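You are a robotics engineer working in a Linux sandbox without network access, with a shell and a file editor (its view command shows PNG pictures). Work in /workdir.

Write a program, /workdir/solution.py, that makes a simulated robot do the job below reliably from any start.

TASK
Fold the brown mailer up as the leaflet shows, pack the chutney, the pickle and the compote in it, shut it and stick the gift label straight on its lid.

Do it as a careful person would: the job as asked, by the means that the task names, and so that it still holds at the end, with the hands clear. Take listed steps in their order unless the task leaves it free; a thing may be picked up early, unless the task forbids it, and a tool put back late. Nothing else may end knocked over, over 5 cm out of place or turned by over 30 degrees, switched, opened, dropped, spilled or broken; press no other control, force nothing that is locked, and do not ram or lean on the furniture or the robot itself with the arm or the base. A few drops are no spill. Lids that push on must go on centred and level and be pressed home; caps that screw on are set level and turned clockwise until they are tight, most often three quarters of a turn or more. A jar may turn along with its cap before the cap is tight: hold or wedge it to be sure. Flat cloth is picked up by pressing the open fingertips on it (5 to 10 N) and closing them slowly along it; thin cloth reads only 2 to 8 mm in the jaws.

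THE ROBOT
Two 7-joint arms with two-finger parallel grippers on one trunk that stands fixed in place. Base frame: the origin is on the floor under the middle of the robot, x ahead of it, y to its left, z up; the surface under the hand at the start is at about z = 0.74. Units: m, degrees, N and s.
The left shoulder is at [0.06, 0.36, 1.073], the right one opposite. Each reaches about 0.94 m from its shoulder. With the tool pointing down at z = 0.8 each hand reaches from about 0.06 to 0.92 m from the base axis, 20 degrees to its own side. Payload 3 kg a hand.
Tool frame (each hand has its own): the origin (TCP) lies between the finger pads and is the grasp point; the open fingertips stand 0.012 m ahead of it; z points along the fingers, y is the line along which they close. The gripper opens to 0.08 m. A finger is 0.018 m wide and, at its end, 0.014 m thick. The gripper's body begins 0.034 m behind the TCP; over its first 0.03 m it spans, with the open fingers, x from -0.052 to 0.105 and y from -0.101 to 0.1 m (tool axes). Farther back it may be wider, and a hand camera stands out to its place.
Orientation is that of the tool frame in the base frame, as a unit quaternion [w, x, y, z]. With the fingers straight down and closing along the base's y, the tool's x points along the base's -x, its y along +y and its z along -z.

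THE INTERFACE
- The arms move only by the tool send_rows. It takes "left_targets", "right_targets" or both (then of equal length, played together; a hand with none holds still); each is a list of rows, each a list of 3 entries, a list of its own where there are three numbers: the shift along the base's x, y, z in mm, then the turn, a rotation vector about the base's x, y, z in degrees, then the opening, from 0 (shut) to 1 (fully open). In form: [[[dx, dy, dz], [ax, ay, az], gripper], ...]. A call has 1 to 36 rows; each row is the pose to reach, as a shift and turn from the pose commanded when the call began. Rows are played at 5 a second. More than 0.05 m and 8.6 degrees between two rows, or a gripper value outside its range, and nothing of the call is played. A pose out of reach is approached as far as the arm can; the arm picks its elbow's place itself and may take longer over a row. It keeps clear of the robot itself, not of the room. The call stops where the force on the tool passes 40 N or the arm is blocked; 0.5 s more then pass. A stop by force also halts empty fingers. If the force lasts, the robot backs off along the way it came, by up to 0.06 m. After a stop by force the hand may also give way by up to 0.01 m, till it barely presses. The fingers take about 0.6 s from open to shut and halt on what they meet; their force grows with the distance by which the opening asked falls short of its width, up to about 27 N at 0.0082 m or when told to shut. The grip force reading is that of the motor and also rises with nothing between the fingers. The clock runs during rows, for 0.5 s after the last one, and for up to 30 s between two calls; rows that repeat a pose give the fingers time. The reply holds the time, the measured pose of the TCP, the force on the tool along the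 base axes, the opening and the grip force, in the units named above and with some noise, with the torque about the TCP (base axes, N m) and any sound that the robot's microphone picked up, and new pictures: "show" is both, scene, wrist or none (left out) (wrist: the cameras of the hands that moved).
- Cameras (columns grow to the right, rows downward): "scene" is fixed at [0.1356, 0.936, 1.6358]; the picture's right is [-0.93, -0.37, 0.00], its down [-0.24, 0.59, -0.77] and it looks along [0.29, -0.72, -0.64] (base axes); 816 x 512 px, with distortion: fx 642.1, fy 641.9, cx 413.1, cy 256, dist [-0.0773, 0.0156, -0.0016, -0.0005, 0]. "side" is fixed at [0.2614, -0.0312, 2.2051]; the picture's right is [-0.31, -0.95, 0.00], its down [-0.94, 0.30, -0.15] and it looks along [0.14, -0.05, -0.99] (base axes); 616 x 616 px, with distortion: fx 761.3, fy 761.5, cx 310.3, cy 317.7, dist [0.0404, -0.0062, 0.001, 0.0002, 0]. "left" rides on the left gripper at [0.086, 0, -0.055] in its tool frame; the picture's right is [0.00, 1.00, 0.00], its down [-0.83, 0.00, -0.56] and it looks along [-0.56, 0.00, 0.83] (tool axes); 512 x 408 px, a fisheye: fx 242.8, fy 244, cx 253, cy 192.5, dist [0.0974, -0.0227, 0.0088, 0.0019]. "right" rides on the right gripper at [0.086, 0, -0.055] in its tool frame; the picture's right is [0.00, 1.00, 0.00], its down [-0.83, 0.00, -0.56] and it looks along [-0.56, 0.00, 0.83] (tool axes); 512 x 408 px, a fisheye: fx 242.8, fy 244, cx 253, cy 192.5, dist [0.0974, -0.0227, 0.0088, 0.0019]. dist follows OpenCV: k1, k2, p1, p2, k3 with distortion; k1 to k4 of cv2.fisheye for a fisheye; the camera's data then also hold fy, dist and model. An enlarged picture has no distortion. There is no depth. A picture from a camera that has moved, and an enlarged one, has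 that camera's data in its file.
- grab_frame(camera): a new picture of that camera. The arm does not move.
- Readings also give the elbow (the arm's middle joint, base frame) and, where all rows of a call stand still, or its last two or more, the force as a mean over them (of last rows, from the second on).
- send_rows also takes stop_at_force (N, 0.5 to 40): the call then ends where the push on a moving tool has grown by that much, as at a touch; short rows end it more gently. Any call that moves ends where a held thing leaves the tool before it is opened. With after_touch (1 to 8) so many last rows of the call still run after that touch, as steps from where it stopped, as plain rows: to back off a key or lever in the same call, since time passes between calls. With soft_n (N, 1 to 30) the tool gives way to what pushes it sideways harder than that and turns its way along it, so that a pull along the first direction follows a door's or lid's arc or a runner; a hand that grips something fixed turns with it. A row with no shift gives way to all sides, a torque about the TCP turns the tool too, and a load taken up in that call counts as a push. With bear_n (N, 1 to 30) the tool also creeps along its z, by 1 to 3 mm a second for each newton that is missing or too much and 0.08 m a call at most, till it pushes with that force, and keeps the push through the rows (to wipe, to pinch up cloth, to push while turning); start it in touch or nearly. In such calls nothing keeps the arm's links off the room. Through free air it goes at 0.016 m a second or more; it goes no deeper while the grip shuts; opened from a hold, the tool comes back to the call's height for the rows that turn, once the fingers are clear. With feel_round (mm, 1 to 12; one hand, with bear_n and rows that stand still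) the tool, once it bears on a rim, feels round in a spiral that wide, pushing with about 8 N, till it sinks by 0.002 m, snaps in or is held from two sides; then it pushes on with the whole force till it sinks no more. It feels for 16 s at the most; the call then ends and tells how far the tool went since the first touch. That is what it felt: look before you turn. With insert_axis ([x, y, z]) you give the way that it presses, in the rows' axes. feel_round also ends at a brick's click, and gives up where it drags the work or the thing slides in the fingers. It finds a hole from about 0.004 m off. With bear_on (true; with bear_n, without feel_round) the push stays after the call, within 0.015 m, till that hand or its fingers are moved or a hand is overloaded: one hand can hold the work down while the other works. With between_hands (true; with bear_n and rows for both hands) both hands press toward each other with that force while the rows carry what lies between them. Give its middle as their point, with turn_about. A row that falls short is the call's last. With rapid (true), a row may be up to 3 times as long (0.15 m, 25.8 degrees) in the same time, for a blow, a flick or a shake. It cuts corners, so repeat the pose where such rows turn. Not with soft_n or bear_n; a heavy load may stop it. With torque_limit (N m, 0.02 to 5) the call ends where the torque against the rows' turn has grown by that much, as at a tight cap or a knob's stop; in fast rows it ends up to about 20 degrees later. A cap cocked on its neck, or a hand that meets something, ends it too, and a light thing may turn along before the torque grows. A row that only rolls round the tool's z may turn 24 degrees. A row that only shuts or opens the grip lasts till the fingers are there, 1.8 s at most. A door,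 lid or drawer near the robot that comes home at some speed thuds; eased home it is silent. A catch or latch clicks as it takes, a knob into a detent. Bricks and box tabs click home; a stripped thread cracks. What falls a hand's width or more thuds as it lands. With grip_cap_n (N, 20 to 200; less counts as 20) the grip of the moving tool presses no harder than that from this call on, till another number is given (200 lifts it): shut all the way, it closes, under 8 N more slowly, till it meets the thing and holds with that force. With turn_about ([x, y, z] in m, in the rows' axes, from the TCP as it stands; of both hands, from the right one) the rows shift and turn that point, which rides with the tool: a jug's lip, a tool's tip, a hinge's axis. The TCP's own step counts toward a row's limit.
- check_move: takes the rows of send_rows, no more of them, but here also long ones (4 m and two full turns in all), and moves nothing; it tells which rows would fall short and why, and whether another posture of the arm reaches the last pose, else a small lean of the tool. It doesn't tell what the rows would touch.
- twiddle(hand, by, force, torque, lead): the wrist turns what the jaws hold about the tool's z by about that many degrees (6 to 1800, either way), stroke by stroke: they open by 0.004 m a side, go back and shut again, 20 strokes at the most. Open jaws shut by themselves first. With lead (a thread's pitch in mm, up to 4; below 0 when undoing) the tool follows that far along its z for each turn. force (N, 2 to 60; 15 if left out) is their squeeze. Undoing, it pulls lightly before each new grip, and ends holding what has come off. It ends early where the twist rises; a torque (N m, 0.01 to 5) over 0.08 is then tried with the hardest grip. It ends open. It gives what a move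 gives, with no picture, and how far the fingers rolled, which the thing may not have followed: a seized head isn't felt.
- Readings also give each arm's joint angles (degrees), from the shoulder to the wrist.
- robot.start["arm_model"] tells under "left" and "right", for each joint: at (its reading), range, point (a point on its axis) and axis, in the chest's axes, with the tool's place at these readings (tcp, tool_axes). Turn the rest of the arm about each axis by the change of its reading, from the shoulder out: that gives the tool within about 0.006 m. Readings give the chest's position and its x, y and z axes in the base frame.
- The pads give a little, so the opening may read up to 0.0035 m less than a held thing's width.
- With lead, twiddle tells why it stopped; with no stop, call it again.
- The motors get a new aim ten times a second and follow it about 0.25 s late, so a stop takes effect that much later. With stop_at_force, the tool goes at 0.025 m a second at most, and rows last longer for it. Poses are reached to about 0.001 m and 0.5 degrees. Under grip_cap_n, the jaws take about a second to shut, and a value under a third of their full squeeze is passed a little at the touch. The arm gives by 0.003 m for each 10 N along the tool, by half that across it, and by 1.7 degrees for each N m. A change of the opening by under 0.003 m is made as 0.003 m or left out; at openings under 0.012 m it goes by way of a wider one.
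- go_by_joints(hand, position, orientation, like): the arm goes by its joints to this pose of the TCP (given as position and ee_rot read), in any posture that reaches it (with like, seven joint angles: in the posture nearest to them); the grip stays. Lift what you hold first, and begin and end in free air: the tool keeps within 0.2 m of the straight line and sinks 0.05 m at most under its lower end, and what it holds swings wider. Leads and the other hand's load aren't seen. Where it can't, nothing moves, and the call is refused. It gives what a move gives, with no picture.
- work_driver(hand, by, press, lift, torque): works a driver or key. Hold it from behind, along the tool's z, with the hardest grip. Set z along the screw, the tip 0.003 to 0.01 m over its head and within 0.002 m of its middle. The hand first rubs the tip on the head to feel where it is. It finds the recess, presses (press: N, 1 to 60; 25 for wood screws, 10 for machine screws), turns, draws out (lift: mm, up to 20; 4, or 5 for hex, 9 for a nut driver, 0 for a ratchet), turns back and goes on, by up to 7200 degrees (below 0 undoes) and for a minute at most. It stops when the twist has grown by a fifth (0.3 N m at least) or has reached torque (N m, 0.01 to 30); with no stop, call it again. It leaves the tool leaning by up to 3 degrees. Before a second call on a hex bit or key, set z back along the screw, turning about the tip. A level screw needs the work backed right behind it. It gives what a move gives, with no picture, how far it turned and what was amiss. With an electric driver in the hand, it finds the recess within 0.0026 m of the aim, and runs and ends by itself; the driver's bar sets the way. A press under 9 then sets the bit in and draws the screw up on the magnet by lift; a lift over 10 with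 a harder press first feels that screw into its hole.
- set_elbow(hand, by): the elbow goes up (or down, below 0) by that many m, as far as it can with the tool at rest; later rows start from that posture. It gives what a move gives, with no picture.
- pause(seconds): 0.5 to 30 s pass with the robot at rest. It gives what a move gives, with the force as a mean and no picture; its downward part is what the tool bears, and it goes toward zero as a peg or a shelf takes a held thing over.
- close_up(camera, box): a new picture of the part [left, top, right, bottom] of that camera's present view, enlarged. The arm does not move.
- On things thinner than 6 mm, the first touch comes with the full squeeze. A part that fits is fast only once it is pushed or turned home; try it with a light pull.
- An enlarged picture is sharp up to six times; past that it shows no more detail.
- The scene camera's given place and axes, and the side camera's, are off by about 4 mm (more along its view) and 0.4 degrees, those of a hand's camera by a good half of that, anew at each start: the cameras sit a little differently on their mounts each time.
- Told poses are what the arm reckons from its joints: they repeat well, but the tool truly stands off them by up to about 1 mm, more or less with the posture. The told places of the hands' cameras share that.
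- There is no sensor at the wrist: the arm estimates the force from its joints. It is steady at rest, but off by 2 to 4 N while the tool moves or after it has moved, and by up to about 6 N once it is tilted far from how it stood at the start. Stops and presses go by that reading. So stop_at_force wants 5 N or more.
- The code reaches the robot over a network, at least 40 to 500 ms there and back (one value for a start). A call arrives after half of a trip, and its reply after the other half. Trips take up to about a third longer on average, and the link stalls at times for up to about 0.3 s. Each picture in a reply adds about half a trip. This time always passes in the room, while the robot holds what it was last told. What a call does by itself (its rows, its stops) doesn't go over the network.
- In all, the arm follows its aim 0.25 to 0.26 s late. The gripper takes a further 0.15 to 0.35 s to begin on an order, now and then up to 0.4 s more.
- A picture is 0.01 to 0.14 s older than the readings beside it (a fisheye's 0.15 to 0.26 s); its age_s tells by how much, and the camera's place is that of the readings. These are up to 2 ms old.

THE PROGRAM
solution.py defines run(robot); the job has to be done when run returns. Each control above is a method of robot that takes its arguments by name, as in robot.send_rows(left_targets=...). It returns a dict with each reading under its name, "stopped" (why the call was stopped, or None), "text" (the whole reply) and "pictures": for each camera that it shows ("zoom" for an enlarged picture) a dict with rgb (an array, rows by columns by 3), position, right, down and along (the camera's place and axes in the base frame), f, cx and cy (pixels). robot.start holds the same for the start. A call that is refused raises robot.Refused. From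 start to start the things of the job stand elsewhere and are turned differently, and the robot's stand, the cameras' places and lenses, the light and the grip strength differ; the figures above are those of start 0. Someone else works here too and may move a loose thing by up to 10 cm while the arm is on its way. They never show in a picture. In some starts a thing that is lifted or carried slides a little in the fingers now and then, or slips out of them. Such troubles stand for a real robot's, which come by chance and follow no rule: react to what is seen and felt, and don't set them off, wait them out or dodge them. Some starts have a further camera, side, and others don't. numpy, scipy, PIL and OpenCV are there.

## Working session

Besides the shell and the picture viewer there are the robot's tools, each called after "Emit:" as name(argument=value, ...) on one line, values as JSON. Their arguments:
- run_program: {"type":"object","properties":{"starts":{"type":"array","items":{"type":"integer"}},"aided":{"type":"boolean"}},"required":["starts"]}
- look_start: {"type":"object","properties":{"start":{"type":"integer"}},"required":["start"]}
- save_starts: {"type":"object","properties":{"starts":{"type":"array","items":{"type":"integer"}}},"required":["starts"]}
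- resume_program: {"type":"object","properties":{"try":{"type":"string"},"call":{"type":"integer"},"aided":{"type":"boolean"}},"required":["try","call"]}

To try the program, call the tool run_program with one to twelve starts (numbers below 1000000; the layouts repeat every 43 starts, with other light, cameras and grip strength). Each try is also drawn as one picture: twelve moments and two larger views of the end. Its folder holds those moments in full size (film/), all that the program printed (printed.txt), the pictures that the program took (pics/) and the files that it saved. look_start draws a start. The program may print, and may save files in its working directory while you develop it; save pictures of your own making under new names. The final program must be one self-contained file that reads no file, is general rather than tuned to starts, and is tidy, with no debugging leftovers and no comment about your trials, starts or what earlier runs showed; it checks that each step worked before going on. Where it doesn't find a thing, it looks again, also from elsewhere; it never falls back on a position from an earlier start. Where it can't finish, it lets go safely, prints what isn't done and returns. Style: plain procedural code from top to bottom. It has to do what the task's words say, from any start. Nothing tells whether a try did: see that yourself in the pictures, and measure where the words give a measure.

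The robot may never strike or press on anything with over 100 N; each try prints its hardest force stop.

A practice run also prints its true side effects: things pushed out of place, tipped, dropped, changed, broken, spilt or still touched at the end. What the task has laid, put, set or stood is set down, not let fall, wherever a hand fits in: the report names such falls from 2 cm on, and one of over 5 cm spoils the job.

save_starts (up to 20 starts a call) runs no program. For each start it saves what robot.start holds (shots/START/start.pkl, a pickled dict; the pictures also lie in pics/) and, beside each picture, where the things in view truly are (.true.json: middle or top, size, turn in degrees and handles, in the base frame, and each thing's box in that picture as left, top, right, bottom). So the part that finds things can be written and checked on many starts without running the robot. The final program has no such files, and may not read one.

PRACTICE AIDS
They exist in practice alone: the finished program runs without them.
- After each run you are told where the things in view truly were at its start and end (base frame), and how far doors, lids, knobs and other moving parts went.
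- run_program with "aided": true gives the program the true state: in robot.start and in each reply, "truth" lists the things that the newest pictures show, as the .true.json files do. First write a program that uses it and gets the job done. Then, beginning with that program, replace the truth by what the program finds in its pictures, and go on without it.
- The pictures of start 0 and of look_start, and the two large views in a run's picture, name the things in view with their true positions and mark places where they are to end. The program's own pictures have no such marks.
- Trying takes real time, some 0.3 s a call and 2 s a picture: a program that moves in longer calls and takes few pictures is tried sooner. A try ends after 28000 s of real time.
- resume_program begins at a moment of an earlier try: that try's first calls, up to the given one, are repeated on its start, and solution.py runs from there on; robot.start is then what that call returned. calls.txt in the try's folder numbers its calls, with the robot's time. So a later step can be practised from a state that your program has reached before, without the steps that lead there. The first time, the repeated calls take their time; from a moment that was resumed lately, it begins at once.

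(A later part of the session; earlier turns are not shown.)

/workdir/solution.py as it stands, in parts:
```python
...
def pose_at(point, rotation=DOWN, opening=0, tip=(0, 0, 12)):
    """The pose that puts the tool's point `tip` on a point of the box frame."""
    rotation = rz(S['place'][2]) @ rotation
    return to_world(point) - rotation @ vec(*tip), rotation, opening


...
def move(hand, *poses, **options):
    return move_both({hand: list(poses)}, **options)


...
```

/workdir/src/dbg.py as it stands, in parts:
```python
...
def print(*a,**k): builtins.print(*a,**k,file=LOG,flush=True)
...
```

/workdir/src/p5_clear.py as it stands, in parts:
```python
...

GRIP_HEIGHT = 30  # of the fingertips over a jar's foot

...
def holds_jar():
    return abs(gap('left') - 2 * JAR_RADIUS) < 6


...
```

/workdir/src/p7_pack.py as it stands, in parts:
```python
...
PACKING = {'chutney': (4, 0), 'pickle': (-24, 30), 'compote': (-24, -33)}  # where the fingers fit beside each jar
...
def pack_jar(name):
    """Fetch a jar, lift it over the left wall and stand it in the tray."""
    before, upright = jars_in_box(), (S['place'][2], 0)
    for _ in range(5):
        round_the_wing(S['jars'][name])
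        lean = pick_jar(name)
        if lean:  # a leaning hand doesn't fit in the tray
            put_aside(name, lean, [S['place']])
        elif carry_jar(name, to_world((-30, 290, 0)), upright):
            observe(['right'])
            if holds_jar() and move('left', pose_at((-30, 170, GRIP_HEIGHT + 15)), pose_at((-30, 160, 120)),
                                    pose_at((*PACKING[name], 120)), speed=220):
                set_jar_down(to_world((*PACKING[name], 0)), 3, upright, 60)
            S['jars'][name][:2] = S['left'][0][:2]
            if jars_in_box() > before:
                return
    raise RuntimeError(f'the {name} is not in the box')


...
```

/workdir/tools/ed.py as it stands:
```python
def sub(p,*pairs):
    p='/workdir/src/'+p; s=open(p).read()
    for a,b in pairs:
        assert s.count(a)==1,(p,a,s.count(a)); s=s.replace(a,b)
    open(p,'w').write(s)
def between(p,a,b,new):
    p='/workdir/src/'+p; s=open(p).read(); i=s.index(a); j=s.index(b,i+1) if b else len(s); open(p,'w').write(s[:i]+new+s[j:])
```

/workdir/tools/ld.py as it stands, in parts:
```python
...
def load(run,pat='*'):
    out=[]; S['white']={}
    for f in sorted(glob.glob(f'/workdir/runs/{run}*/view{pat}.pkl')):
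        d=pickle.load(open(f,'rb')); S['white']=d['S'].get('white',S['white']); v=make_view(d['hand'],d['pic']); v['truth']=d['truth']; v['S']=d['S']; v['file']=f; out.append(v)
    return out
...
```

```bash
cd /workdir && cat src/dbg.py; cat mk.sh; cat tools/sum.sh
```

```text
# ================================================================ DEV ONLY
import pickle, json, glob, time as _time
np.set_printoptions(precision=1, suppress=True, linewidth=220)
D={'n':0,'truth':{}}; JARS=('chutney','pickle','compote')
_command=command
def command(name,**k):
    D['n']+=1
    try: r=_command(name,**k)
    except Exception as e: print('  REFUSED',D['n'],name,str(e)[:200]); raise
    if 'truth' in r:
        t=r['truth']; t=t['things'] if isinstance(t,dict) else t; D['truth']={x['name']:x for x in t}
    if name in('send_rows','go_by_joints','pause'):
        for l in r['text'].split('\n'):
            if l.startswith('heard'): print('  SOUND',D['n'],l)
            if 'out of reach' in l: print('  SHORT',D['n'],l[:160])
        if r['stopped']: print('  STOP',D['n'],r['stopped'][:100])
    return r
_make_view=make_view
def make_view(hand,picture):
    v=_make_view(hand,picture); v['n']=D['n']
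    pickle.dump({'hand':hand,'pic':picture,'truth':D['truth'],'S':{k:S[k] for k in('place','folds','mount','white')}},open(f"view{D['n']:03d}{hand[0]}.pkl",'wb'))
    return v
TN={'back':'back wall','front':'front wall','lid':'lid','tuck':'tuck flap'}
for _h in HANDS: TN.update({_h+' back ear':_h+' back ear',_h+' front ear':_h+' front ear',_h+' outer':_h+' outer wall',_h+' ridge':_h+' wall top',_h+' inner':_h+' inner wall',_h+' wing':_h+' lid wing'})
def tfolds(): return {k:D['truth']['brown mailer '+n]['now'] for k,n in TN.items() if 'brown mailer '+n in D['truth']}
def tplace():
    t=D['truth']; A=[];B=[]
    piv={'':(0,0),' back wall':(66.5,0),' front wall':(-66.5,0),' left outer wall':(0,108.4),' right outer wall':(0,-108.4)}
    flat={' lid':(135.4,0),' tuck flap':(265.2,0),' left wall top':(0,177.4),' right wall top':(0,-177.4),' left inner wall':(0,184.2),' right inner wall':(0,-184.2),' left back ear':(101.7,105),' right back ear':(101.7,-105),' left front ear':(-101.7,105),' right front ear':(-101.7,-105),' left lid wing':(198.7,97),' right lid wing':(198.7,-97)}
    for n,p in {**piv,**flat}.items():
        x=t.get('brown mailer'+n)
        if x is None: continue
        q=x.get('pivot',x['centre'])
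        if n in flat and q[2]>0.7425: continue
        A.append(p); B.append(np.array(q[:2])*1000)
    m=t.get('brown mailer')
    if len(A)<2 and not m: return None
    A=np.array(A,float); B=np.array(B); a=A-A.mean(0); b=B-B.mean(0); sn=(a[:,0]*b[:,1]-a[:,1]*b[:,0]).sum(); cs=(a*b).sum()
    if m: sn+=3000*sin(m['yaw']+90); cs+=3000*cos(m['yaw']+90)
    yaw=np.degrees(np.arctan2(sn,cs))
    return np.r_[B.mean(0)-rz(yaw)[:2,:2]@A.mean(0),yaw]
def ab(n): return ''.join(w[0] for w in n.split()) if ' ' in n else n[0].upper()
def elbows(): return [round(swivel(h,arm_chain(h,S['last'][h+'_joint angles'])[2])) for h in HANDS]
def others(tag):
    names=JARS if 'jar' in tag else ('gift label',) if 'label' in tag else ()
    tp=tplace(); tp=S['place'] if tp is None else tp
    return [f"{n[:4]}{to_box(np.array(t['centre'])*1000,tp).round()}"+(f"t{t['tilt']}" if t.get('tilt') else '')+(f" yaw{(t['yaw']-tp[2])%180-90:.0f} z{np.array(t['foot_top_z'])*1000-740}" if n[0]=='g' else '') for n,t in D['truth'].items() if n in names]
def note(tag,*more):
    tp=tplace(); tf=tfolds()
    fs=' '.join(f"{ab(k)}={v:.0f}"+(f"/{tf[k]:.0f}" if k in tf and abs(tf[k]-v)>1.5 else '') for k,v in S['folds'].items() if (abs(v)>1.5 and abs(v-90.5)>2.5) or abs(tf.get(k,v)-v)>2.5)
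    print(f"[{D['n']} {S['last']['time_s']:.0f}s] {tag}",*more,'|',S['place'] if tp is None else S['place']-tp,fs,'| F',force('left').round(),force('right').round(),'sw',elbows(),*others(tag))
import builtins, copy, traceback, functools
LOG=open("log.txt","w") if "OFFLINE" not in globals() else None
def print(*a,**k): builtins.print(*a,**k,file=LOG,flush=True)
def traced(name,extra=lambda r:''):
    f=globals()[name]
    def g(*a,**k):
        r=f(*a,**k); note(name,*[x for x in a if isinstance(x,(str,list,tuple))][:3],extra(r)); return r
    g.__name__=name; globals()[name]=g
_fit=fit_mailer
def fit_mailer(*a,**k):
    r=_fit(*a,**k)
    D['fit']=r[3],r[4]
    if r[4]<0.8: print('   fit',r[3],round(r[4],2),r[0])
    return r
for _n in ('pick_jar','carry_jar','set_jar_down','slide_blank','lift_flap','bend_flap','raise_wall','hold_both_walls','raise_side_wall','roll_in','latch','hold_left_ridge','choose_workplace','shift_tray','jars_in_box','push_jar','clamp_wing','release_wing','straighten_wing','hold_tuck_flap','bend_tuck_flap','lower_lid','spot_label','label_drift','choose_swing','peel_label','lay_label','label_on_lid','press_label'): traced(_n,lambda r:'' if r is None else r)
traced('observe',lambda r:'%d %.2f'%D['fit'])
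for _n in globals().get('TRACE',()): traced(_n)
_mb=move_both
def move_both(paths,*a,**k):
    r=_mb(paths,*a,**k)
    if D.get('verbose') or not r:
        tf=tfolds(); print('    mv',D['n'],*[f"{h[0]}{tip_of(h)} g{gap(h):.1f} F{force(h).round()}" for h in paths],' '.join(f'{ab(k)}={v:.0f}' for k,v in tf.items() if abs(v)>1.5 and abs(v-90.5)>2.5))
    return r
def run(robot):
    first=0
    if robot.start['time_s']>0:
        best=(1e9,)
        for f in sorted(glob.glob('/workdir/runs/*/stage*.pkl')):
            d=pickle.load(open(f,'rb')); l=d['S']['last']
            e=abs(l['time_s']-robot.start['time_s'])*.3+sum(1000*np.linalg.norm(np.subtract(l[h+'_position'],robot.start[h+'_position'])) for h in HANDS)
            if e<=best[0]: best=(e,f,d)
        builtins.print('resume',best[:2]); S.update({'clicks':0,'carrier':None,'shoulder':{'left':vec(60,360),'right':vec(60,-360)},**best[2]['S']},robot=robot,last=robot.start); first=best[2]['i']; D['n']=best[2]['n']
    else: start_up(robot)
    try:
        for i,step in list(enumerate(STEPS))[first:]:
            pickle.dump({'i':i,'n':D['n'],'S':{k:({a:b for a,b in v.items() if a!='pictures'} if k=='last' else v) for k,v in S.items() if k!='robot'}},open(f'stage{i}.pkl','wb'))
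            print('== STAGE',i,step.__name__,'after call',D['n']); step()
        builtins.print('DONE')
    except Exception as e:
        print(traceback.format_exc()); builtins.print('FAILED in',step.__name__,repr(e)[:200]); let_go()
    for c in ('scene','side'):
        try: cv2.imwrite(f'end_{c}.png',command('grab_frame',camera=c)['pictures'][c]['rgb'][:,:,::-1])
        except Exception: pass
    note('end')
def restore_at(robot,run_name,call,keep=None):
    """dev: state for resume_program at any call of a run"""
    ds=[pickle.load(open(f,'rb')) for f in glob.glob(f'/workdir/runs/{run_name}/stage*.pkl')]
    d=max((d for d in ds if d['n']<=call),key=lambda d:d['n']); S.update({'clicks':0,'carrier':None,'shoulder':{'left':vec(60,360),'right':vec(60,-360)},**d['S']},robot=robot,last=robot.start); D['n']=call
    vs=[f for f in sorted(glob.glob(f'/workdir/runs/{run_name}/view*.pkl')) if d['n']<int(f[-8:-5])<=call]
    if vs: S.update(pickle.load(open(vs[-1],'rb'))['S'])
    if d['n']<call:
        for h in HANDS:
            if h!=keep: S[h]=(*measured(h),gap(h))
    command('pause',seconds=0.5)
def tab(hand):
    tf=tfolds(); o,r,i=(tf.get(hand+' '+n,np.nan) for n in('outer','ridge','inner'))
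    return (vec(108.5,1.5)+69*along(o)+6.8*along(o+r)+69.3*along(o+r+i)).round(1),o,r,i
def wall_state(tag,hand):
    tp=tplace(); tf=tfolds(); p,R=measured(hand); g=gap(hand); s=SIDE[hand]
    tp=S['place'] if tp is None else tp
    a=to_box(p+R@vec(0,-s*g/2,12),tp); t=tab(hand)
    print(f"  {D['n']} {tag} A y{a[1]*s:.1f} z{a[2]:.1f} g{g:.1f}/{S[hand][2]:.0f} F{force(hand)[1]*s:.0f},{force(hand)[2]:.0f} tab{t[0]} o{t[1]:.1f} r{t[2]:.1f} box{(tp-S['place'])[1]*s:.1f},{(tp-S['place'])[2]:.1f} dy{(to_box(S[hand][0])-to_box(p))[1]*s:.1f} e{tf.get(hand+' front ear',0):.0f},{tf.get(hand+' back ear',0):.0f} H{force(OTHER[hand])[2]:.0f}")
_mb2=move_both
def move_both(paths,*a,**k):
    r=_mb2(paths,*a,**k)
    if D.get('wall'): wall_state('',D['wall'])
    return r
_c2=command
def command(name,**k):
    r=_c2(name,**k)
    if name=='pause' and D.get('wall'): wall_state('wait',D['wall'])
    return r
#!/bin/bash
# mk.sh [x_name]: dev build (with dbg);  mk.sh final: the clean program
cd /workdir/src
if [ "$1" = final ]; then cat p[0-9]*.py > ../solution.py; else cat p[0-9]*.py dbg.py ${1:+$1.py} > ../solution.py; fi
python3 -m py_compile ../solution.py && wc -l ../solution.py
#!/bin/bash
# sum.sh run: events and end results per start
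for d in /workdir/runs/$1_*; do echo "=== $(basename $d) lowfits $(grep -c '^   fit' $d/log.txt) latches $(grep -c '] latch' $d/log.txt) holds $(grep -c '] hold_both' $d/log.txt) picks $(grep -c '] pick_jar' $d/log.txt)"; awk '/STOP|SHORT|REFUSED|Error|SOUND/&&!/click/{print; p=1; next} /^== STAGE/{next} p&&/^\[/{print "      -> " $3,$4; p=0}' $d/log.txt | sed 's/out of reach, approached as far as the arm can://; s/the force on the tool passed its limit//; s/(the readings.*//; s/; the commanded.*//; s/stopped in //; s/ (1 is at the shoulder)//; s/the held thing left the tool/LEFT/; s/go_by_joints it found.*//; s/ hand)/)/; s/  */ /g' | cut -c1-110 | tr '\n' ' '; echo; echo "$(grep 'jars_in_box' $d/log.txt | tail -1 | sed 's/.*sw \[[^]]*\]//; s/  */ /g') $(grep 'label_on_lid' $d/log.txt | tail -1 | sed 's/.*sw \[[^]]*\]//; s/  */ /g')"; done
```

```bash
cd /workdir && sed -n 1,22p runs/126_start263/log.txt | cut -c1-250; sed -n 95,130p runs/126_start263/log.txt | cut -c1-260; grep -l "left the tool" runs/1[0-2]*/log.txt | while read f; do echo $f $(grep -A1 "left the tool" $f | grep -v '^--' | cut -c1-60 | tr '\n' ' '); done | cut -c1-330
```

```text
== STAGE 0 survey after call 0
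== STAGE 1 make_room after call 28
[28 27s] choose_workplace [455.  70.   0.] | [ 0.3 -0.7  0.2]  | F [ 3. -1.  1.] [ 0. -1. -0.] sw [0, 0]
[35 42s] pick_jar compote 0 | [ 0.3 -0.7  0.2]  | F [ 3.  2. -2.] [ 1.  2. -2.] sw [-1, 5] chut[155. 232.  22.] pick[271. 225.  22.] comp[-92. 420.  38.]
[36 44s] carry_jar compote (0, 0) True | [ 0.3 -0.8  0.2]  | F [ 0.  0. -0.] [1. 0. 0.] sw [-7, 5] chut[155. 231.  22.] pick[271. 225.  22.] comp[135. 453.  38.]
[39 48s] set_jar_down (0, 0) True | [ 0.3 -0.8  0.2]  | F [-0.  1.  2.] [1. 1. 0.] sw [-7, 5] chut[155. 231.  22.] pick[271. 225.  22.] comp[136. 453.  22.]
[45 57s] pick_jar chutney 0 | [ 0.3 -0.8  0.2]  | F [ 2. -1. -3.] [-0. -0. -1.] sw [-5, 5] chut[154. 232.  37.] pick[271. 225.  22.] comp[136. 453.  22.]
  STOP 46 stopped in row 5 (left hand): the held thing left the tool; the commanded pose is now the measured o
    mv 46 l[ 75.4 348.8  45.4] g11.6 F[ 3. -1. -0.] 
[46 58s] carry_jar chutney (0, 0) False | [ 0.3 -0.8  0.2]  | F [ 3. -1. -0.] [-0.  0. -0.] sw [-4, 5] chut[139. 265.  22.] pick[271. 225.  22.] comp[136. 453.  22.]
[55 69s] pick_jar chutney 0 | [ 0.3 -0.8  0.2]  | F [ 2.  1. -2.] [ 1.  0. -1.] sw [-4, 5] chut[139. 266.  38.] pick[271. 225.  22.] comp[136. 453.  22.]
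[56 72s] carry_jar chutney (0, 0) True | [ 0.3 -0.8  0.2]  | F [ 2. -1. -2.] [-0.  0. -1.] sw [-4, 5] chut[ 53. 503.  38.] pick[271. 225.  22.] comp[136. 453.  22.]
[59 76s] set_jar_down (0, 0) True | [ 0.3 -0.8  0.2]  | F [1. 1. 2.] [-1. -0. -1.] sw [-4, 5] chut[ 53. 502.  22.] pick[271. 225.  22.] comp[136. 453.  22.]
[65 85s] pick_jar pickle 0 | [ 0.4 -0.8  0.2]  | F [ 2.  0. -2.] [2. 1. 0.] sw [-3, 5] chut[ 53. 502.  22.] pick[271. 226.  37.] comp[136. 453.  22.]
[66 88s] carry_jar pickle (15, 0) True | [ 0.3 -0.7  0.2]  | F [ 1.  2. -2.] [-0.  1. -1.] sw [-5, 5] chut[ 53. 502.  22.] pick[139. 543.  37.] comp[136. 453.  22.]
[69 93s] set_jar_down (15, 0) True | [ 0.3 -0.7  0.2]  | F [ 3. -0. -1.] [-0.  1. -1.] sw [-5, 5] chut[ 53. 502.  22.] pick[139. 544.  22.] comp[136. 453.  22.]
[74 98s] observe ('left', 'right') 607 0.97 | [ 0.7 -0.5  0.2]  | F [3. 1. 0.] [0. 0. 0.] sw [0, 0]
[79 112s] slide_blank  | [0.  3.8 0.8]  | F [ 1. -5.  8.] [-4. -5. 12.] sw [1, 1]
[84 115s] observe ('left', 'right') 604 0.95 | [ 0.6 -0.2  0.1]  | F [ 1. -1. -1.] [ 0.  1. -1.] sw [0, 0]
[89 118s] observe ('left', 'right') 603 0.96 | [ 0.5 -0.2  0.1]  | F [ 2.  1. -0.] [-0.  1. -1.] sw [0, 0]
== STAGE 2 crease_blank after call 89
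[96 129s] observe ['left'] 309 0.99 | [0.8 0.7 0. ]  | F [ 0. -0.  1.] [-6.  0. 24.] sw [0, 6]
[349 584s] observe ['left'] 154 0.97 | [ 1.4  1.  -0.1] rw=0/-3 | F [ 1. -2. -1.] [-1. -1.  1.] sw [4, 0]
== STAGE 6 pack after call 349
[359 598s] observe ['right'] 155 0.96 | [-0.  -1.   0.5] rr=90/86 ri=90/93 rw=0/-3 | F [ 2.  2. -1.] [0. 0. 1.] sw [0, 3]
[359 598s] shift_tray  | [-0.  -1.   0.5] rr=90/86 ri=90/93 rw=0/-3 | F [ 2.  2. -1.] [0. 0. 1.] sw [0, 3]
[363 603s] jars_in_box 0 | [ 0.3 -0.8  0.5] rr=90/86 ri=90/93 rw=0/-3 | F [ 1.  3. -2.] [-0. -1.  0.] sw [4, 12] chut[ 70. 429.  22.] pick[161. 459.  22.] comp[146. 369.  22.]
[370 614s] pick_jar chutney 0 | [ 0.3 -0.8  0.2] rr=90/86 ri=90/93 rw=0/-3 | F [ 3.  1. -3.] [-0.  0. -1.] sw [-1, 12] chut[ 72. 429.  38.] pick[163. 458.  22.] comp[148. 368.  22.]
[371 616s] carry_jar chutney (np.float64(0.4787678463943206), 0) True | [ 0.3 -0.8  0.2] rr=90/86 rw=0/-3 | F [ 2.  1. -2.] [-0. -0. -1.] sw [0, 12] chut[-31. 288.  31.] pick[163. 458.  22.] comp[148. 368.  22.]
[373 618s] observe ['right'] 175 0.99 | [ 0.2 -1.1  0.4] rr=90/86 rw=0/-3 | F [ 2.  2. -1.] [-0. -0. -1.] sw [0, 12]
  STOP 374 stopped in row 8 (left hand): the held thing left the tool; the commanded pose is now the measured o
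    mv 374 l[ -6.4  49.2 120.3] g7.0 F[0. 3. 0.] 
[378 623s] jars_in_box 0 | [0.2 0.5 0.4] rr=90/86 ri=90/93 rw=0/-3 | F [2. 1. 0.] [ 0. -1. -1.] sw [2, 11] chut[-20. 140.  26.]t90 pick[164. 460.  22.] comp[148. 370.  22.]
Traceback (most recent call last):
  File "solution.py", line 1707, in run
    print('== STAGE',i,step.__name__,'after call',D['n']); step()
                                                           ~~~~^^
  File "solution.py", line 1338, in pack
    pack_jar('chutney')
    ~~~~~~~~^^^^^^^^^^^
  File "solution.py", line 1320, in pack_jar
    lean = pick_jar(name)
  File "solution.py", line 1677, in g
    r=f(*a,**k); note(name,*[x for x in a if isinstance(x,(str,list,tuple))][:3],extra(r)); return r
  File "solution.py", line 843, in pick_jar
    raise RuntimeError(f'the {name} could not be picked up')
RuntimeError: the chutney could not be picked up

[411 654s] end | [-12.3  -1.    6.4] rr=90/86 rw=0/-3 | F [3. 1. 0.] [ 0. -0.  0.] sw [-1, 23]
runs/103_start17/log.txt STOP 254 stopped in row 2 (left hand): the held thing left 256 A y94.4 z34.1 g15.2/14 F5,-1 tab[90.3 7.7] o90.4 r39
runs/110_start17/log.txt STOP 390 stopped in row 6 (left hand): the held thing left mv 390 l[ 24. 335.4 45. ] g18.3 F[-0. -1. -0.] rr=86 r
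runs/110_start20/log.txt STOP 418 stopped in row 7 (left hand): the held thing left mv 418 l[ 9.3 352.6 45.5] g12.0 F[ 1. -1. -0.] rr=86 r
runs/110_start23/log.txt STOP 444 stopped in row 3 (left hand): the held thing left [446 942s] release_wing right | [-2. -3.9 0.2] T=0/116 lr
runs/110_start25/log.txt STOP 36 stopped in row 8 (left hand): the held thing left mv 36 l[-61.7 400.8 45.6] g0.0 F[ 0. -2. -1.]
runs/110_start4/log.txt STOP 465 stopped in row 2 (left hand): the held thing left [468 886s] lower_lid | [17.1 -1.7 1.4] B=88 L=0/91 T=0/89
runs/110_start40/log.txt STOP 433 stopped in row 7 (left hand): the held thing left mv 433 l[-12.5 296.8 45.3] g16.0 F[ 1. -0. -0.] lr=88 r STOP 484 stopped in row 13 (left hand): the held thing lef [486 841s] bend_tuck_flap True | [-2.7 -2.7 0.2] T=0/115 lw
runs/110_start8/log.txt STOP 451 stopped in row 13 (left hand): the held thing lef [453 728s] bend_tuck_flap True | [-1.4 -4.4 0.1] T=0/114 lw
runs/113_start131/log.txt STOP 447 stopped in row 4 (left hand): the held thing left STOP 448 stopped in row 1 (left hand): the held thing left [452 730s] straighten_wing | [-2.7 -1.5 -0.7] T=0/116 lw=0/ STOP 454 stopped in row 2 (left hand): the held thing left STOP 455 stopped in row 2 (left hand): the held thing left [458 740
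runs/113_start139/log.txt STOP 448 stopped in row 3 (left hand): the held thing left [450 908s] release_wing right | [-3.3 -4.1 0.4] T=0/115 lr
runs/113_start142/log.txt STOP 36 stopped in row 5 (left hand): the held thing left mv 36 l[ 0.1 420.8 45.4] g16.8 F[-1. 1. 1.]
runs/113_start144/log.txt STOP 260 stopped in row 6 (left hand): the held thing left SOUND 267 heard: click, click STOP 427 stopped in row 3 (left hand): the held thing left [429 759s] release_wing right | [-3. -4.1 0.8] T=0/116 lw
runs/113_start147/log.txt STOP 251 stopped in row 6 (left hand): the held thing left [253 422s] roll_in left True | [-0.3 -0.5 -0.2] lo=37/90 lr=
runs/113_start148/log.txt STOP 433 stopped in row 13 (left hand): the held thing lef [435 699s] bend_tuck_flap True | [-1.5 -4.4 0.7] T=0/117 lr
runs/113_start150/log.txt STOP 443 stopped in row 1 (left hand): the held thing left [446 880s] lower_lid | [ 4.5 -1.5 1.6] L=0/91 T=0/89 lr=90
runs/113_start153/log.txt STOP 56 stopped in row 5 (left hand): the held thing left mv 56 l[165.6 462.9 45. ] g0.0 F[-1. -0. -2.]
runs/113_start156/log.txt STOP 420 stopped in row 3 (left hand): the held thing left [422 807s] release_wing right | [-1.4 -4.3 -0.3] T=0/115 lw
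runs/115_start148/log.txt STOP 475 stopped in row 1 (right hand): the held thing lef mv 475 r[ 231.8 -339.1 88.3] g4.9 F[-0. -1. -2.] lr=86
runs/119_start181/log.txt STOP 329 stopped in row 6 (left hand): the held thing left mv 329 l[ 24.2 513.9 45. ] g0.0 F[ 2. -1. 2.] rw=-3
runs/119_start184/log.txt STOP 435 stopped in row 13 (left hand): the held thing lef [437 761s] bend_tuck_flap True | [-2.6 -3.4 0.1] T=0/114 lr
runs/119_start188/log.txt STOP 36 stopped in row 5 (left hand): the held thing left mv 36 l[ 86.8 425.2 45.1] g41.0 F[ 2. -1. 1.]
runs/119_start194/log.txt STOP 435 stopped in row 13 (left hand): the held thing lef [437 739s] bend_tuck_flap True | [-2.2 -3.4 0. ] T=0/115 lw
runs/119_start200/log.txt STOP 271 stopped in row 7 (left hand): the held thing left SOUND 278 heard: click, click
runs/119_start202/log.txt STOP 292 stopped in row 6 (left hand): the held thing left [294 482s] roll_in left True | [-1. 0.4 -0.9] lo=37/90 lr= STOP 459 stopped in row 13 (left hand): the held thing lef [461 800s] bend_tuck_flap True | [-3.1 -3.4 -0.2] T=0/116 lw STOP 468 stopped in row 8 (left hand): the held thing left [472 82
runs/119_start204/log.txt STOP 424 stopped in row 6 (left hand): the held thing left mv 425 l[ 1.7 326. 44.6] g0.0 F[-0. 0. -0.] lr=87 rr
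runs/119_start206/log.txt STOP 447 stopped in row 1 (left hand): the held thing left [450 959s] lower_lid | [5.5 0.5 0.9] L=0/91 T=0/89 lw=0/93
runs/120_start228/log.txt STOP 421 stopped in row 13 (left hand): the held thing lef [423 702s] bend_tuck_flap True | [-2.1 -4.4 0.6] B=88/90 T=
runs/120_start231/log.txt STOP 444 stopped in row 1 (left hand): the held thing left STOP 445 stopped in row 1 (left hand): the held thing left STOP 446 stopped in row 3 (left hand): the held thing left STOP 447 stopped in row 2 (left hand): the held thing left STOP 448 stopped in row 2 (left hand): the held thing left STOP 449 
runs/120_start241/log.txt STOP 415 stopped in row 3 (left hand): the held thing left [417 840s] release_wing right | [-2.2 -3.2 0.1] T=0/115 lw
runs/120_start247/log.txt STOP 331 stopped in row 7 (right hand): the held thing lef SOUND 340 heard: click, click STOP 462 stopped in row 2 (left hand): the held thing left [464 762s] release_wing right | [-3. -3.2 0.7] B=88/91 T=
runs/120_start251/log.txt STOP 254 stopped in row 7 (left hand): the held thing left SOUND 261 heard: click, click STOP 424 stopped in row 13 (left hand): the held thing lef [426 735s] bend_tuck_flap True | [-2.7 -3.4 0.9] T=0/116 lr
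runs/120_start253/log.txt STOP 450 stopped in row 6 (left hand): the held thing left [455 865s] straighten_wing | [-3.3 -3.6 -0.9] T=0/116 lr=90
runs/120_start254/log.txt STOP 374 stopped in row 6 (left hand): the held thing left mv 374 l[ 28.6 304.7 45. ] g25.0 F[-0. -0. 0.] lr=86 r STOP 411 stopped in row 1 (left hand): the held thing left mv 411 l[102.2 402. 45.6] g0.0 F[-0. 0. 1.] rr=87 rw
runs/120_start257/log.txt STOP 422 stopped in row 13 (left hand): the held thing lef STOP 423 stopped in row 1 (left hand): the held thing left [425 864s] bend_tuck_flap True | [-2. -4.3 0.2] T=0/116 lw STOP 432 stopped in row 8 (left hand): the held thing left [436 889s] lower_lid | [ 5.1 -0.2 -0.3] L=0/91 T=0/89 lr=90
runs/126_start258/log.txt STOP 429 stopped in row 6 (left hand): the held thing left STOP 431 stopped in row 3 (left hand): the held thing left [434 801s] lower_lid | [13.4 -1.3 1.4] L=0/91 T=0/89 lr=90
runs/126_start259/log.txt STOP 460 stopped in row 13 (left hand): the held thing lef [462 770s] bend_tuck_flap True | [-1.3 -2.8 -0.7] T=0/116 lw
runs/126_start263/log.txt STOP 46 stopped in row 5 (left hand): the held thing left mv 46 l[ 75.4 348.8 45.4] g11.6 F[ 3. -1. -0.] STOP 374 stopped in row 8 (left hand): the held thing left mv 374 l[ -6.4 49.2 120.3] g7.0 F[0. 3. 0.]
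runs/126_start265/log.txt STOP 326 stopped in row 7 (right hand): the held thing lef SOUND 335 heard: click, click STOP 456 stopped in row 13 (left hand): the held thing lef [458 859s] bend_tuck_flap True | [-2.3 -4.3 1.2] T=0/116 lr
runs/126_start278/log.txt STOP 375 stopped in row 1 (left hand): the held thing left mv 375 l[126.8 594.5 45.9] g0.0 F[1. 1. 0.] rr=85 ri=94
runs/126_start281/log.txt STOP 428 stopped in row 2 (left hand): the held thing left [431 729s] release_wing right | [-3.2 -4.2 0.7] T=0/116 lr
runs/126_start298/log.txt STOP 463 stopped in row 13 (left hand): the held thing lef [465 721s] bend_tuck_flap True | [-2.2 -3.5 0.2] T=0/115 lw
```

View /workdir/runs/126_start263/film.png

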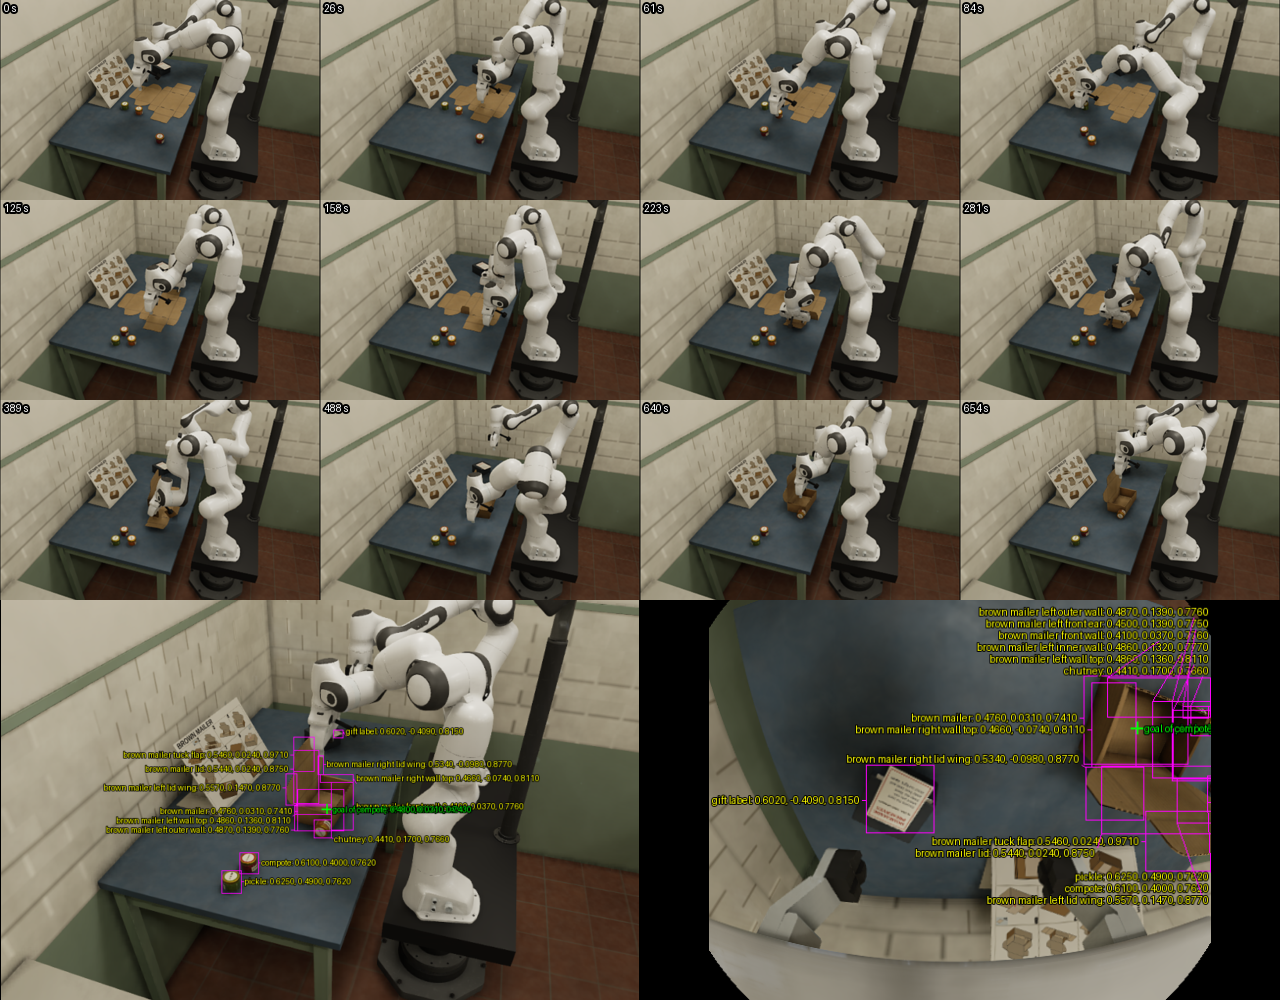

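```bash
cd /workdir && python3 - <<'E'
import glob,re
n=0
for f in sorted(glob.glob('runs/1[012]*/log.txt')):
    L=open(f).read().split('\n')
    for i,l in enumerate(L):
        m=re.search(r'carry_jar (\w+) .*(True|False) \|',l)
        if m:
            n+=1
            z=re.search(m[1][:4]+r'\[\s*(\S+)\s+(\S+)\s+(\S+?)\]',l)
            if z and m[2]=='True' and not (36<=float(z[3])<=39 or float(z[3])>70):
                print(f,l[:40],z[0]); 
                for k in L[i+1:i+4]: print('      ',re.sub(r'\|.*\|','|',k)[:170])
print(n)
E
```

```text
runs/110_start20/log.txt [36 43s] carry_jar compote (0, 0) True | comp[167. 500.  31.]
       [39 48s] set_jar_down (0, 0) True | F [-2. -1. -1.] [-0.  1.  2.] sw [-4, 6] chut[-66. 307.  22.] pick[146. 283.  22.] comp[169. 500.  22.]
       [45 56s] pick_jar chutney 10 | F [ 1. -4. -3.] [ 1. -0. -0.] sw [0, 6] chut[-66. 306.  37.] pick[147. 283.  22.] comp[169. 500.  22.]
       [46 59s] carry_jar chutney (0, 10) True | F [-1. -2. -2.] [1. 1. 1.] sw [-5, 6] chut[ 92. 560.  38.] pick[147. 283.  22.] comp[169. 500.  22.]
runs/110_start7/log.txt [46 60s] carry_jar chutney (0, 0) True | chut[305. 483.  34.]
       [49 65s] set_jar_down (0, 0) True | F [ 0. -1.  1.] [-1.  1. -0.] sw [-3, 2] chut[306. 483.  22.] pick[389.  45.  22.] comp[354. 400.  22.]
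       [55 76s] pick_jar pickle -10 | F [1. 2. 0.] [-1.  1. -0.] sw [-4, 2] chut[306. 483.  22.] pick[388.  46.  37.] comp[354. 400.  22.]
       [56 80s] carry_jar pickle (15, -10) True | F [-0.  1. -0.] [-1.  2.  0.] sw [-3, 2] chut[306. 483.  22.] pick[397. 478.  37.] comp[354. 400.  22.]
runs/113_start139/log.txt [383 770s] carry_jar pickle (np.float64( pick[-38. 289.  35.]
       [385 772s] observe ['right'] 175 0.98 | F [ 1. -0. -2.] [2. 1. 2.] sw [-1, 12]
       [389 782s] set_jar_down (np.float64(-0.09590058292780243), 0) True | F [1. 0. 0.] [ 2. -0.  1.] sw [0, 12] chut[28.  0. 25.] pick[-25.  29.  25.] comp[160. 442.  22.]
       [393 787s] jars_in_box 2 | F [ 0.  1. -1.] [ 2. -1.  1.] sw [0, 12] chut[28.  0. 25.] pick[-25.  29.  25.] comp[160. 442.  22.]
runs/113_start142/log.txt [66 83s] carry_jar pickle (15, 0) True | pick[-78. 527.  34.]
       [69 88s] set_jar_down (15, 0) True | F [-1.  2.  2.] [ 0.  2. -2.] sw [-3, 6] chut[-161.  456.   22.] pick[-78. 527.  22.] comp[-68. 433.  22.]
       [74 93s] observe ('left', 'right') 590 0.94 | F [ 0.  1. -1.] [1. 0. 0.] sw [3, 0]
       [80 108s] slide_blank  | F [-6.  3. 13.] [-5.  2. 12.] sw [0, 1]
runs/113_start150/log.txt [396 766s] carry_jar compote (np.float64 comp[-33. 288.  33.]
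       [398 768s] observe ['right'] 174 0.98 | F [-0.  2. -1.] [-0.  1.  0.] sw [-3, 7]
       [402 779s] set_jar_down (np.float64(4.182678212216263), 0) True | F [-2.  1.  0.] [ 1.  1. -1.] sw [-5, 7] chut[30. -0. 25.] pick[-25.  54.  25.] comp[-25. -36.  25.]
       [406 783s] jars_in_box 3 | F [-1. -1. -0.] [-0.  1. -1.] sw [-3, 7] chut[30. -0. 25.] pick[-25.  53.  25.] comp[-25. -36.  25.]
runs/119_start181/log.txt [366 643s] carry_jar pickle (np.float64( pick[-33. 291.  33.]
       [368 644s] observe ['right'] 182 0.99 | F [ 1. -1. -1.] [-1.  1.  0.] sw [0, 11]
       [372 653s] set_jar_down (np.float64(4.428619271873101), 0) True | F [ 2. -1.  1.] [-0.  0.  0.] sw [2, 11] chut[30.  1. 25.] pick[-24.  29.  25.] comp[173. 325.  22.]
       [376 656s] jars_in_box 2 | F [ 1. -0. -1.] [-1.  0.  1.] sw [2, 11] chut[30.  1. 25.] pick[-24.  29.  25.] comp[174. 324.  22.]
runs/120_start250/log.txt [46 66s] carry_jar chutney (0, 0) True | chut[-340.  415.   33.]
       [49 70s] set_jar_down (0, 0) True | F [-1.  1.  1.] [ 2. -1.  1.] sw [1, 4] chut[-339.  416.   22.] pick[-195.  273.   22.] comp[-244.  412.   22.]
       [55 80s] pick_jar pickle 0 | F [-0.  0. -2.] [ 1. -1. -1.] sw [4, 4] chut[-338.  416.   22.] pick[-195.  274.   38.] comp[-243.  412.   22.]
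       [56 83s] carry_jar pickle (15, 0) True | F [ 1. -0. -0.] [ 1. -2.  0.] sw [1, 4] chut[-339.  416.   22.] pick[-285.  492.   37.] comp[-244.  412.   22.]
runs/126_start263/log.txt [371 616s] carry_jar chutney (np.float64 chut[-31. 288.  31.]
       [373 618s] observe ['right'] 175 0.99 | F [ 2.  2. -1.] [-0. -0. -1.] sw [0, 12]
         STOP 374 stopped in row 8 (left hand): the held thing left the tool; the commanded pose is now the measured o
           mv 374 l[ -6.4  49.2 120.3] g7.0 F[0. 3. 0.] 
runs/126_start281/log.txt [363 615s] carry_jar pickle (np.float64( pick[-30. 291.  33.]
       [365 616s] observe ['right'] 172 0.98 | F [ 0.  1. -1.] [-1.  0.  1.] sw [-1, 11]
       [369 623s] set_jar_down (np.float64(2.4074977846704355), 0) True | F [-1.  0. -0.] [-2.  0.  1.] sw [-1, 11] chut[32.  1. 25.] pick[-23.  31.  25.] comp[163. 330.  22.]
       [373 627s] jars_in_box 2 | F [-1. -0. -0.] [ 1. -2. -0.] sw [0, 11] chut[32.  0. 25.] pick[-23.  31.  25.] comp[164. 330.  22.]
364
```

```bash
cd /workdir && python3 - <<'E'
import pickle,cv2,numpy as np
ims=[]
for n in ('367l','373r','378l','385l'):
    d=pickle.load(open(f'runs/126_start263/view{n}.pkl','rb')); ims.append(d['pic']['rgb'][:,:,::-1])
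cv2.imwrite('view/s263.png',np.vstack([np.hstack(ims[:2]),np.hstack(ims[2:])]))
E
```

```text
(no output)
```

View /workdir/view/s263.png

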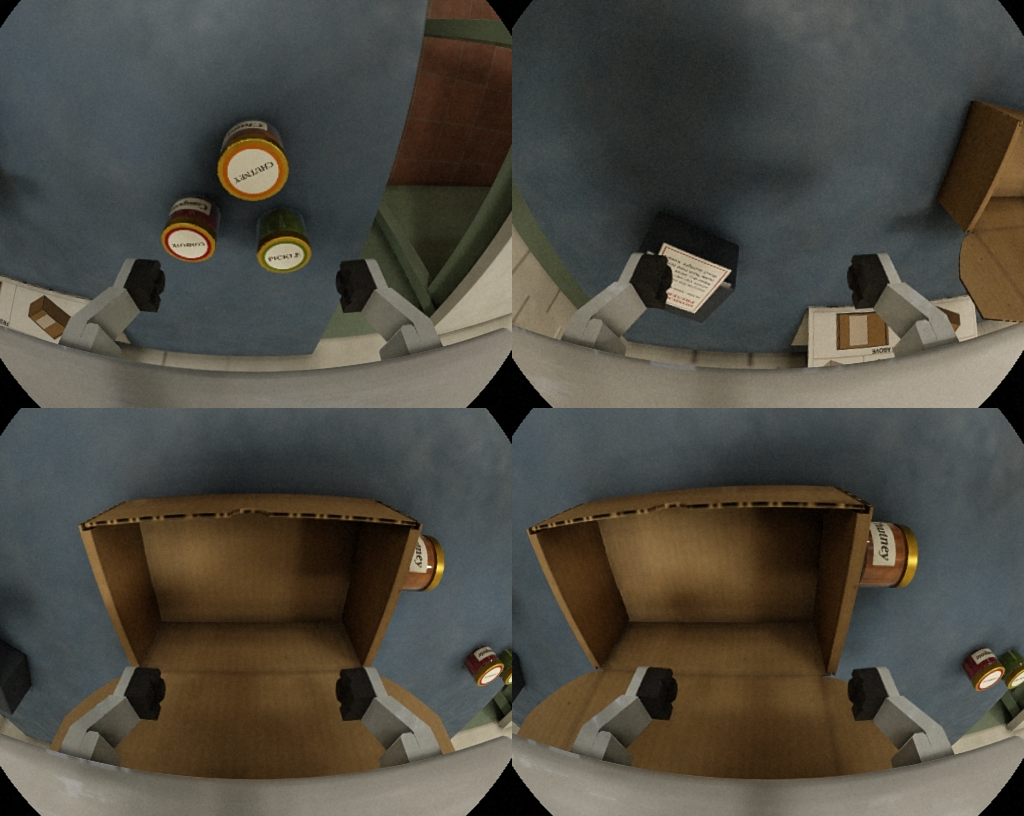

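```bash
cd /workdir; grep -n -B3 -A4 "STOP" runs/126_start261/log.txt | cut -c1-250; sed -n 28,40p runs/126_start261/calls.txt; cat runs/126_start261/printed.txt
```

```text
1-== STAGE 0 survey after call 0
2-== STAGE 1 make_room after call 28
3-[28 27s] choose_workplace [460.  20.   0.] | [ 0.7 -0.6 -0.1]  | F [-0.  0.  1.] [ 0. -0.  1.] sw [0, -1]
4:  STOP 34 stopped in row 1 (left hand): the force on the tool passed its limit at 40 N (the readings are from 
5-    mv 34 l[386.2  41.3  43.8] g48.4 F[-1. -1.  2.] 
6-[54 66s] pick_jar compote -10 | [ 0.7 -0.8 -0.1]  | F [-1.  1. -1.] [1. 1. 1.] sw [-2, 4] chut[261. 170.  22.] pick[198. 366.  22.] comp[430.  58.  38.]
7-[55 68s] carry_jar compote (0, -10) True | [ 0.7 -0.8 -0.1]  | F [-1. -1. -1.] [1. 1. 1.] sw [0, 4] chut[261. 170.  22.] pick[198. 366.  22.] comp[321. 286.  37.]
8-[58 72s] set_jar_down (0, -10) True | [ 0.7 -0.8 -0.1]  | F [-0.  1.  1.] [1. 1. 1.] sw [0, 4] chut[261. 170.  22.] pick[198. 366.  22.] comp[322. 287.  22.]
--
20-[105 141s] observe ['left'] 288 0.96 | [ 0.8 -0.4 -0.1]  | F [-1. -1.  1.] [-5.  0. 28.] sw [-1, -4]
21-[109 150s] lift_flap left  | [0. 0. 0.] lbe=0/28 | F [-0. -0.  0.] [-5.  0. 28.] sw [12, -4]
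22-[112 152s] observe ['left'] left back ear 253 0.96 | [ 1.5  0.1 -0.1] lbe=27 | F [-1. -0.  1.] [-4. -1. 28.] sw [7, -4]
23:  STOP 115 stopped in row 2 (left hand): the force on the tool passed its limit at 40 N (the readings are from 
24-    mv 116 l[ 92.  131.1  19.3] g80.0 F[-0. -1. -0.] lbe=28
25-[116 158s] bend_flap left  | [ 1.3  0.2 -0.2] lbe=27 | F [-0. -1. -0.] [-5. -3. 27.] sw [19, -4]
26-[119 163s] observe ['left'] left back ear 242 0.96 | [ 1.7  0.  -0.2] lbe=27 | F [-0. -1. -0.] [-5. -2. 27.] sw [7, -4]
27-[123 173s] bend_flap left  | [ 1.6  0.  -0.2] lbe=27/91 | F [-1. -1.  0.] [-5. -3. 28.] sw [16, -4]
--
76-[326 547s] raise_side_wall right  | [ 0.6 -0.2  0.3] lr=90/87 rfe=92/89 ro=0/37 ri=74/55 | F [-2.  1. 14.] [0. 2. 0.] sw [3, -2]
77-[329 550s] observe ['right'] right outer 144 0.86 | [ 0.3 -0.   0.2] F=90/88 lr=90/87 ro=36 ri=55 | F [-2.  0. 13.] [-1. -0.  0.] sw [3, 0]
78-[329 550s] hold_left_ridge  | [ 0.3 -0.   0.2] F=90/88 lr=90/87 ro=36 ri=55 | F [-2.  0. 13.] [-1. -0.  0.] sw [3, 0]
79:  STOP 333 stopped in row 5 (left hand): the force on the tool passed its limit at 40 N (the readings are from 
80-[335 562s] roll_in right True | [ 1.3 -2.6  0.2] lr=90/87 ro=36/90 rr=0/12 ri=55/140 | F [-0. -4. 16.] [1. 3. 2.] sw [2, -9]
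81-  SOUND 343 heard: click, click
82-[349 612s] observe ['right'] 153 0.99 | [ 1.6  0.1 -0. ] lr=90/87 | F [-1. -1. 12.] [ 0.  1. -1.] sw [3, -1]
83-[349 612s] latch right True | [ 1.6  0.1 -0. ] lr=90/87 | F [-1. -1. 12.] [ 0.  1. -1.] sw [3, -1]
28 27.5 s grab_frame
29 32.3 s send_rows
30 35.4 s send_rows
31 36.5 s pause
32 36.6 s grab_frame
33 38.6 s send_rows
34 40.1 s send_rows
35 42.3 s send_rows
36 44.3 s send_rows
37 45.6 s send_rows
38 46.8 s pause
39 46.9 s grab_frame
40 48.4 s send_rows
DONE
```

```bash
cd /workdir && python3 - <<'E'
exec(open('tools/ed.py').read())
sub('p5_clear.py',("GRIP_HEIGHT = 30  # of the fingertips over a jar's foot","GRIP_HEIGHT = 26  # of the fingertips over a jar's foot; any lower, and the palm would meet the tray's walls"))
sub('p7_pack.py',("""            if holds_jar() and move('left', pose_at((-30, 170, GRIP_HEIGHT + 15)), pose_at((-30, 160, 120)),
                                    pose_at((*PACKING[name], 120)), speed=220):""","""            if holds_jar() and move('left', pose_at((-30, 170, GRIP_HEIGHT + 15)), pose_at((-30, 160, 115)),
                                    pose_at((*PACKING[name], 115)), speed=220):"""))
E
./mk.sh final && awk 'length>120' solution.py | wc -l
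```

```text
1618 ../solution.py
0
```

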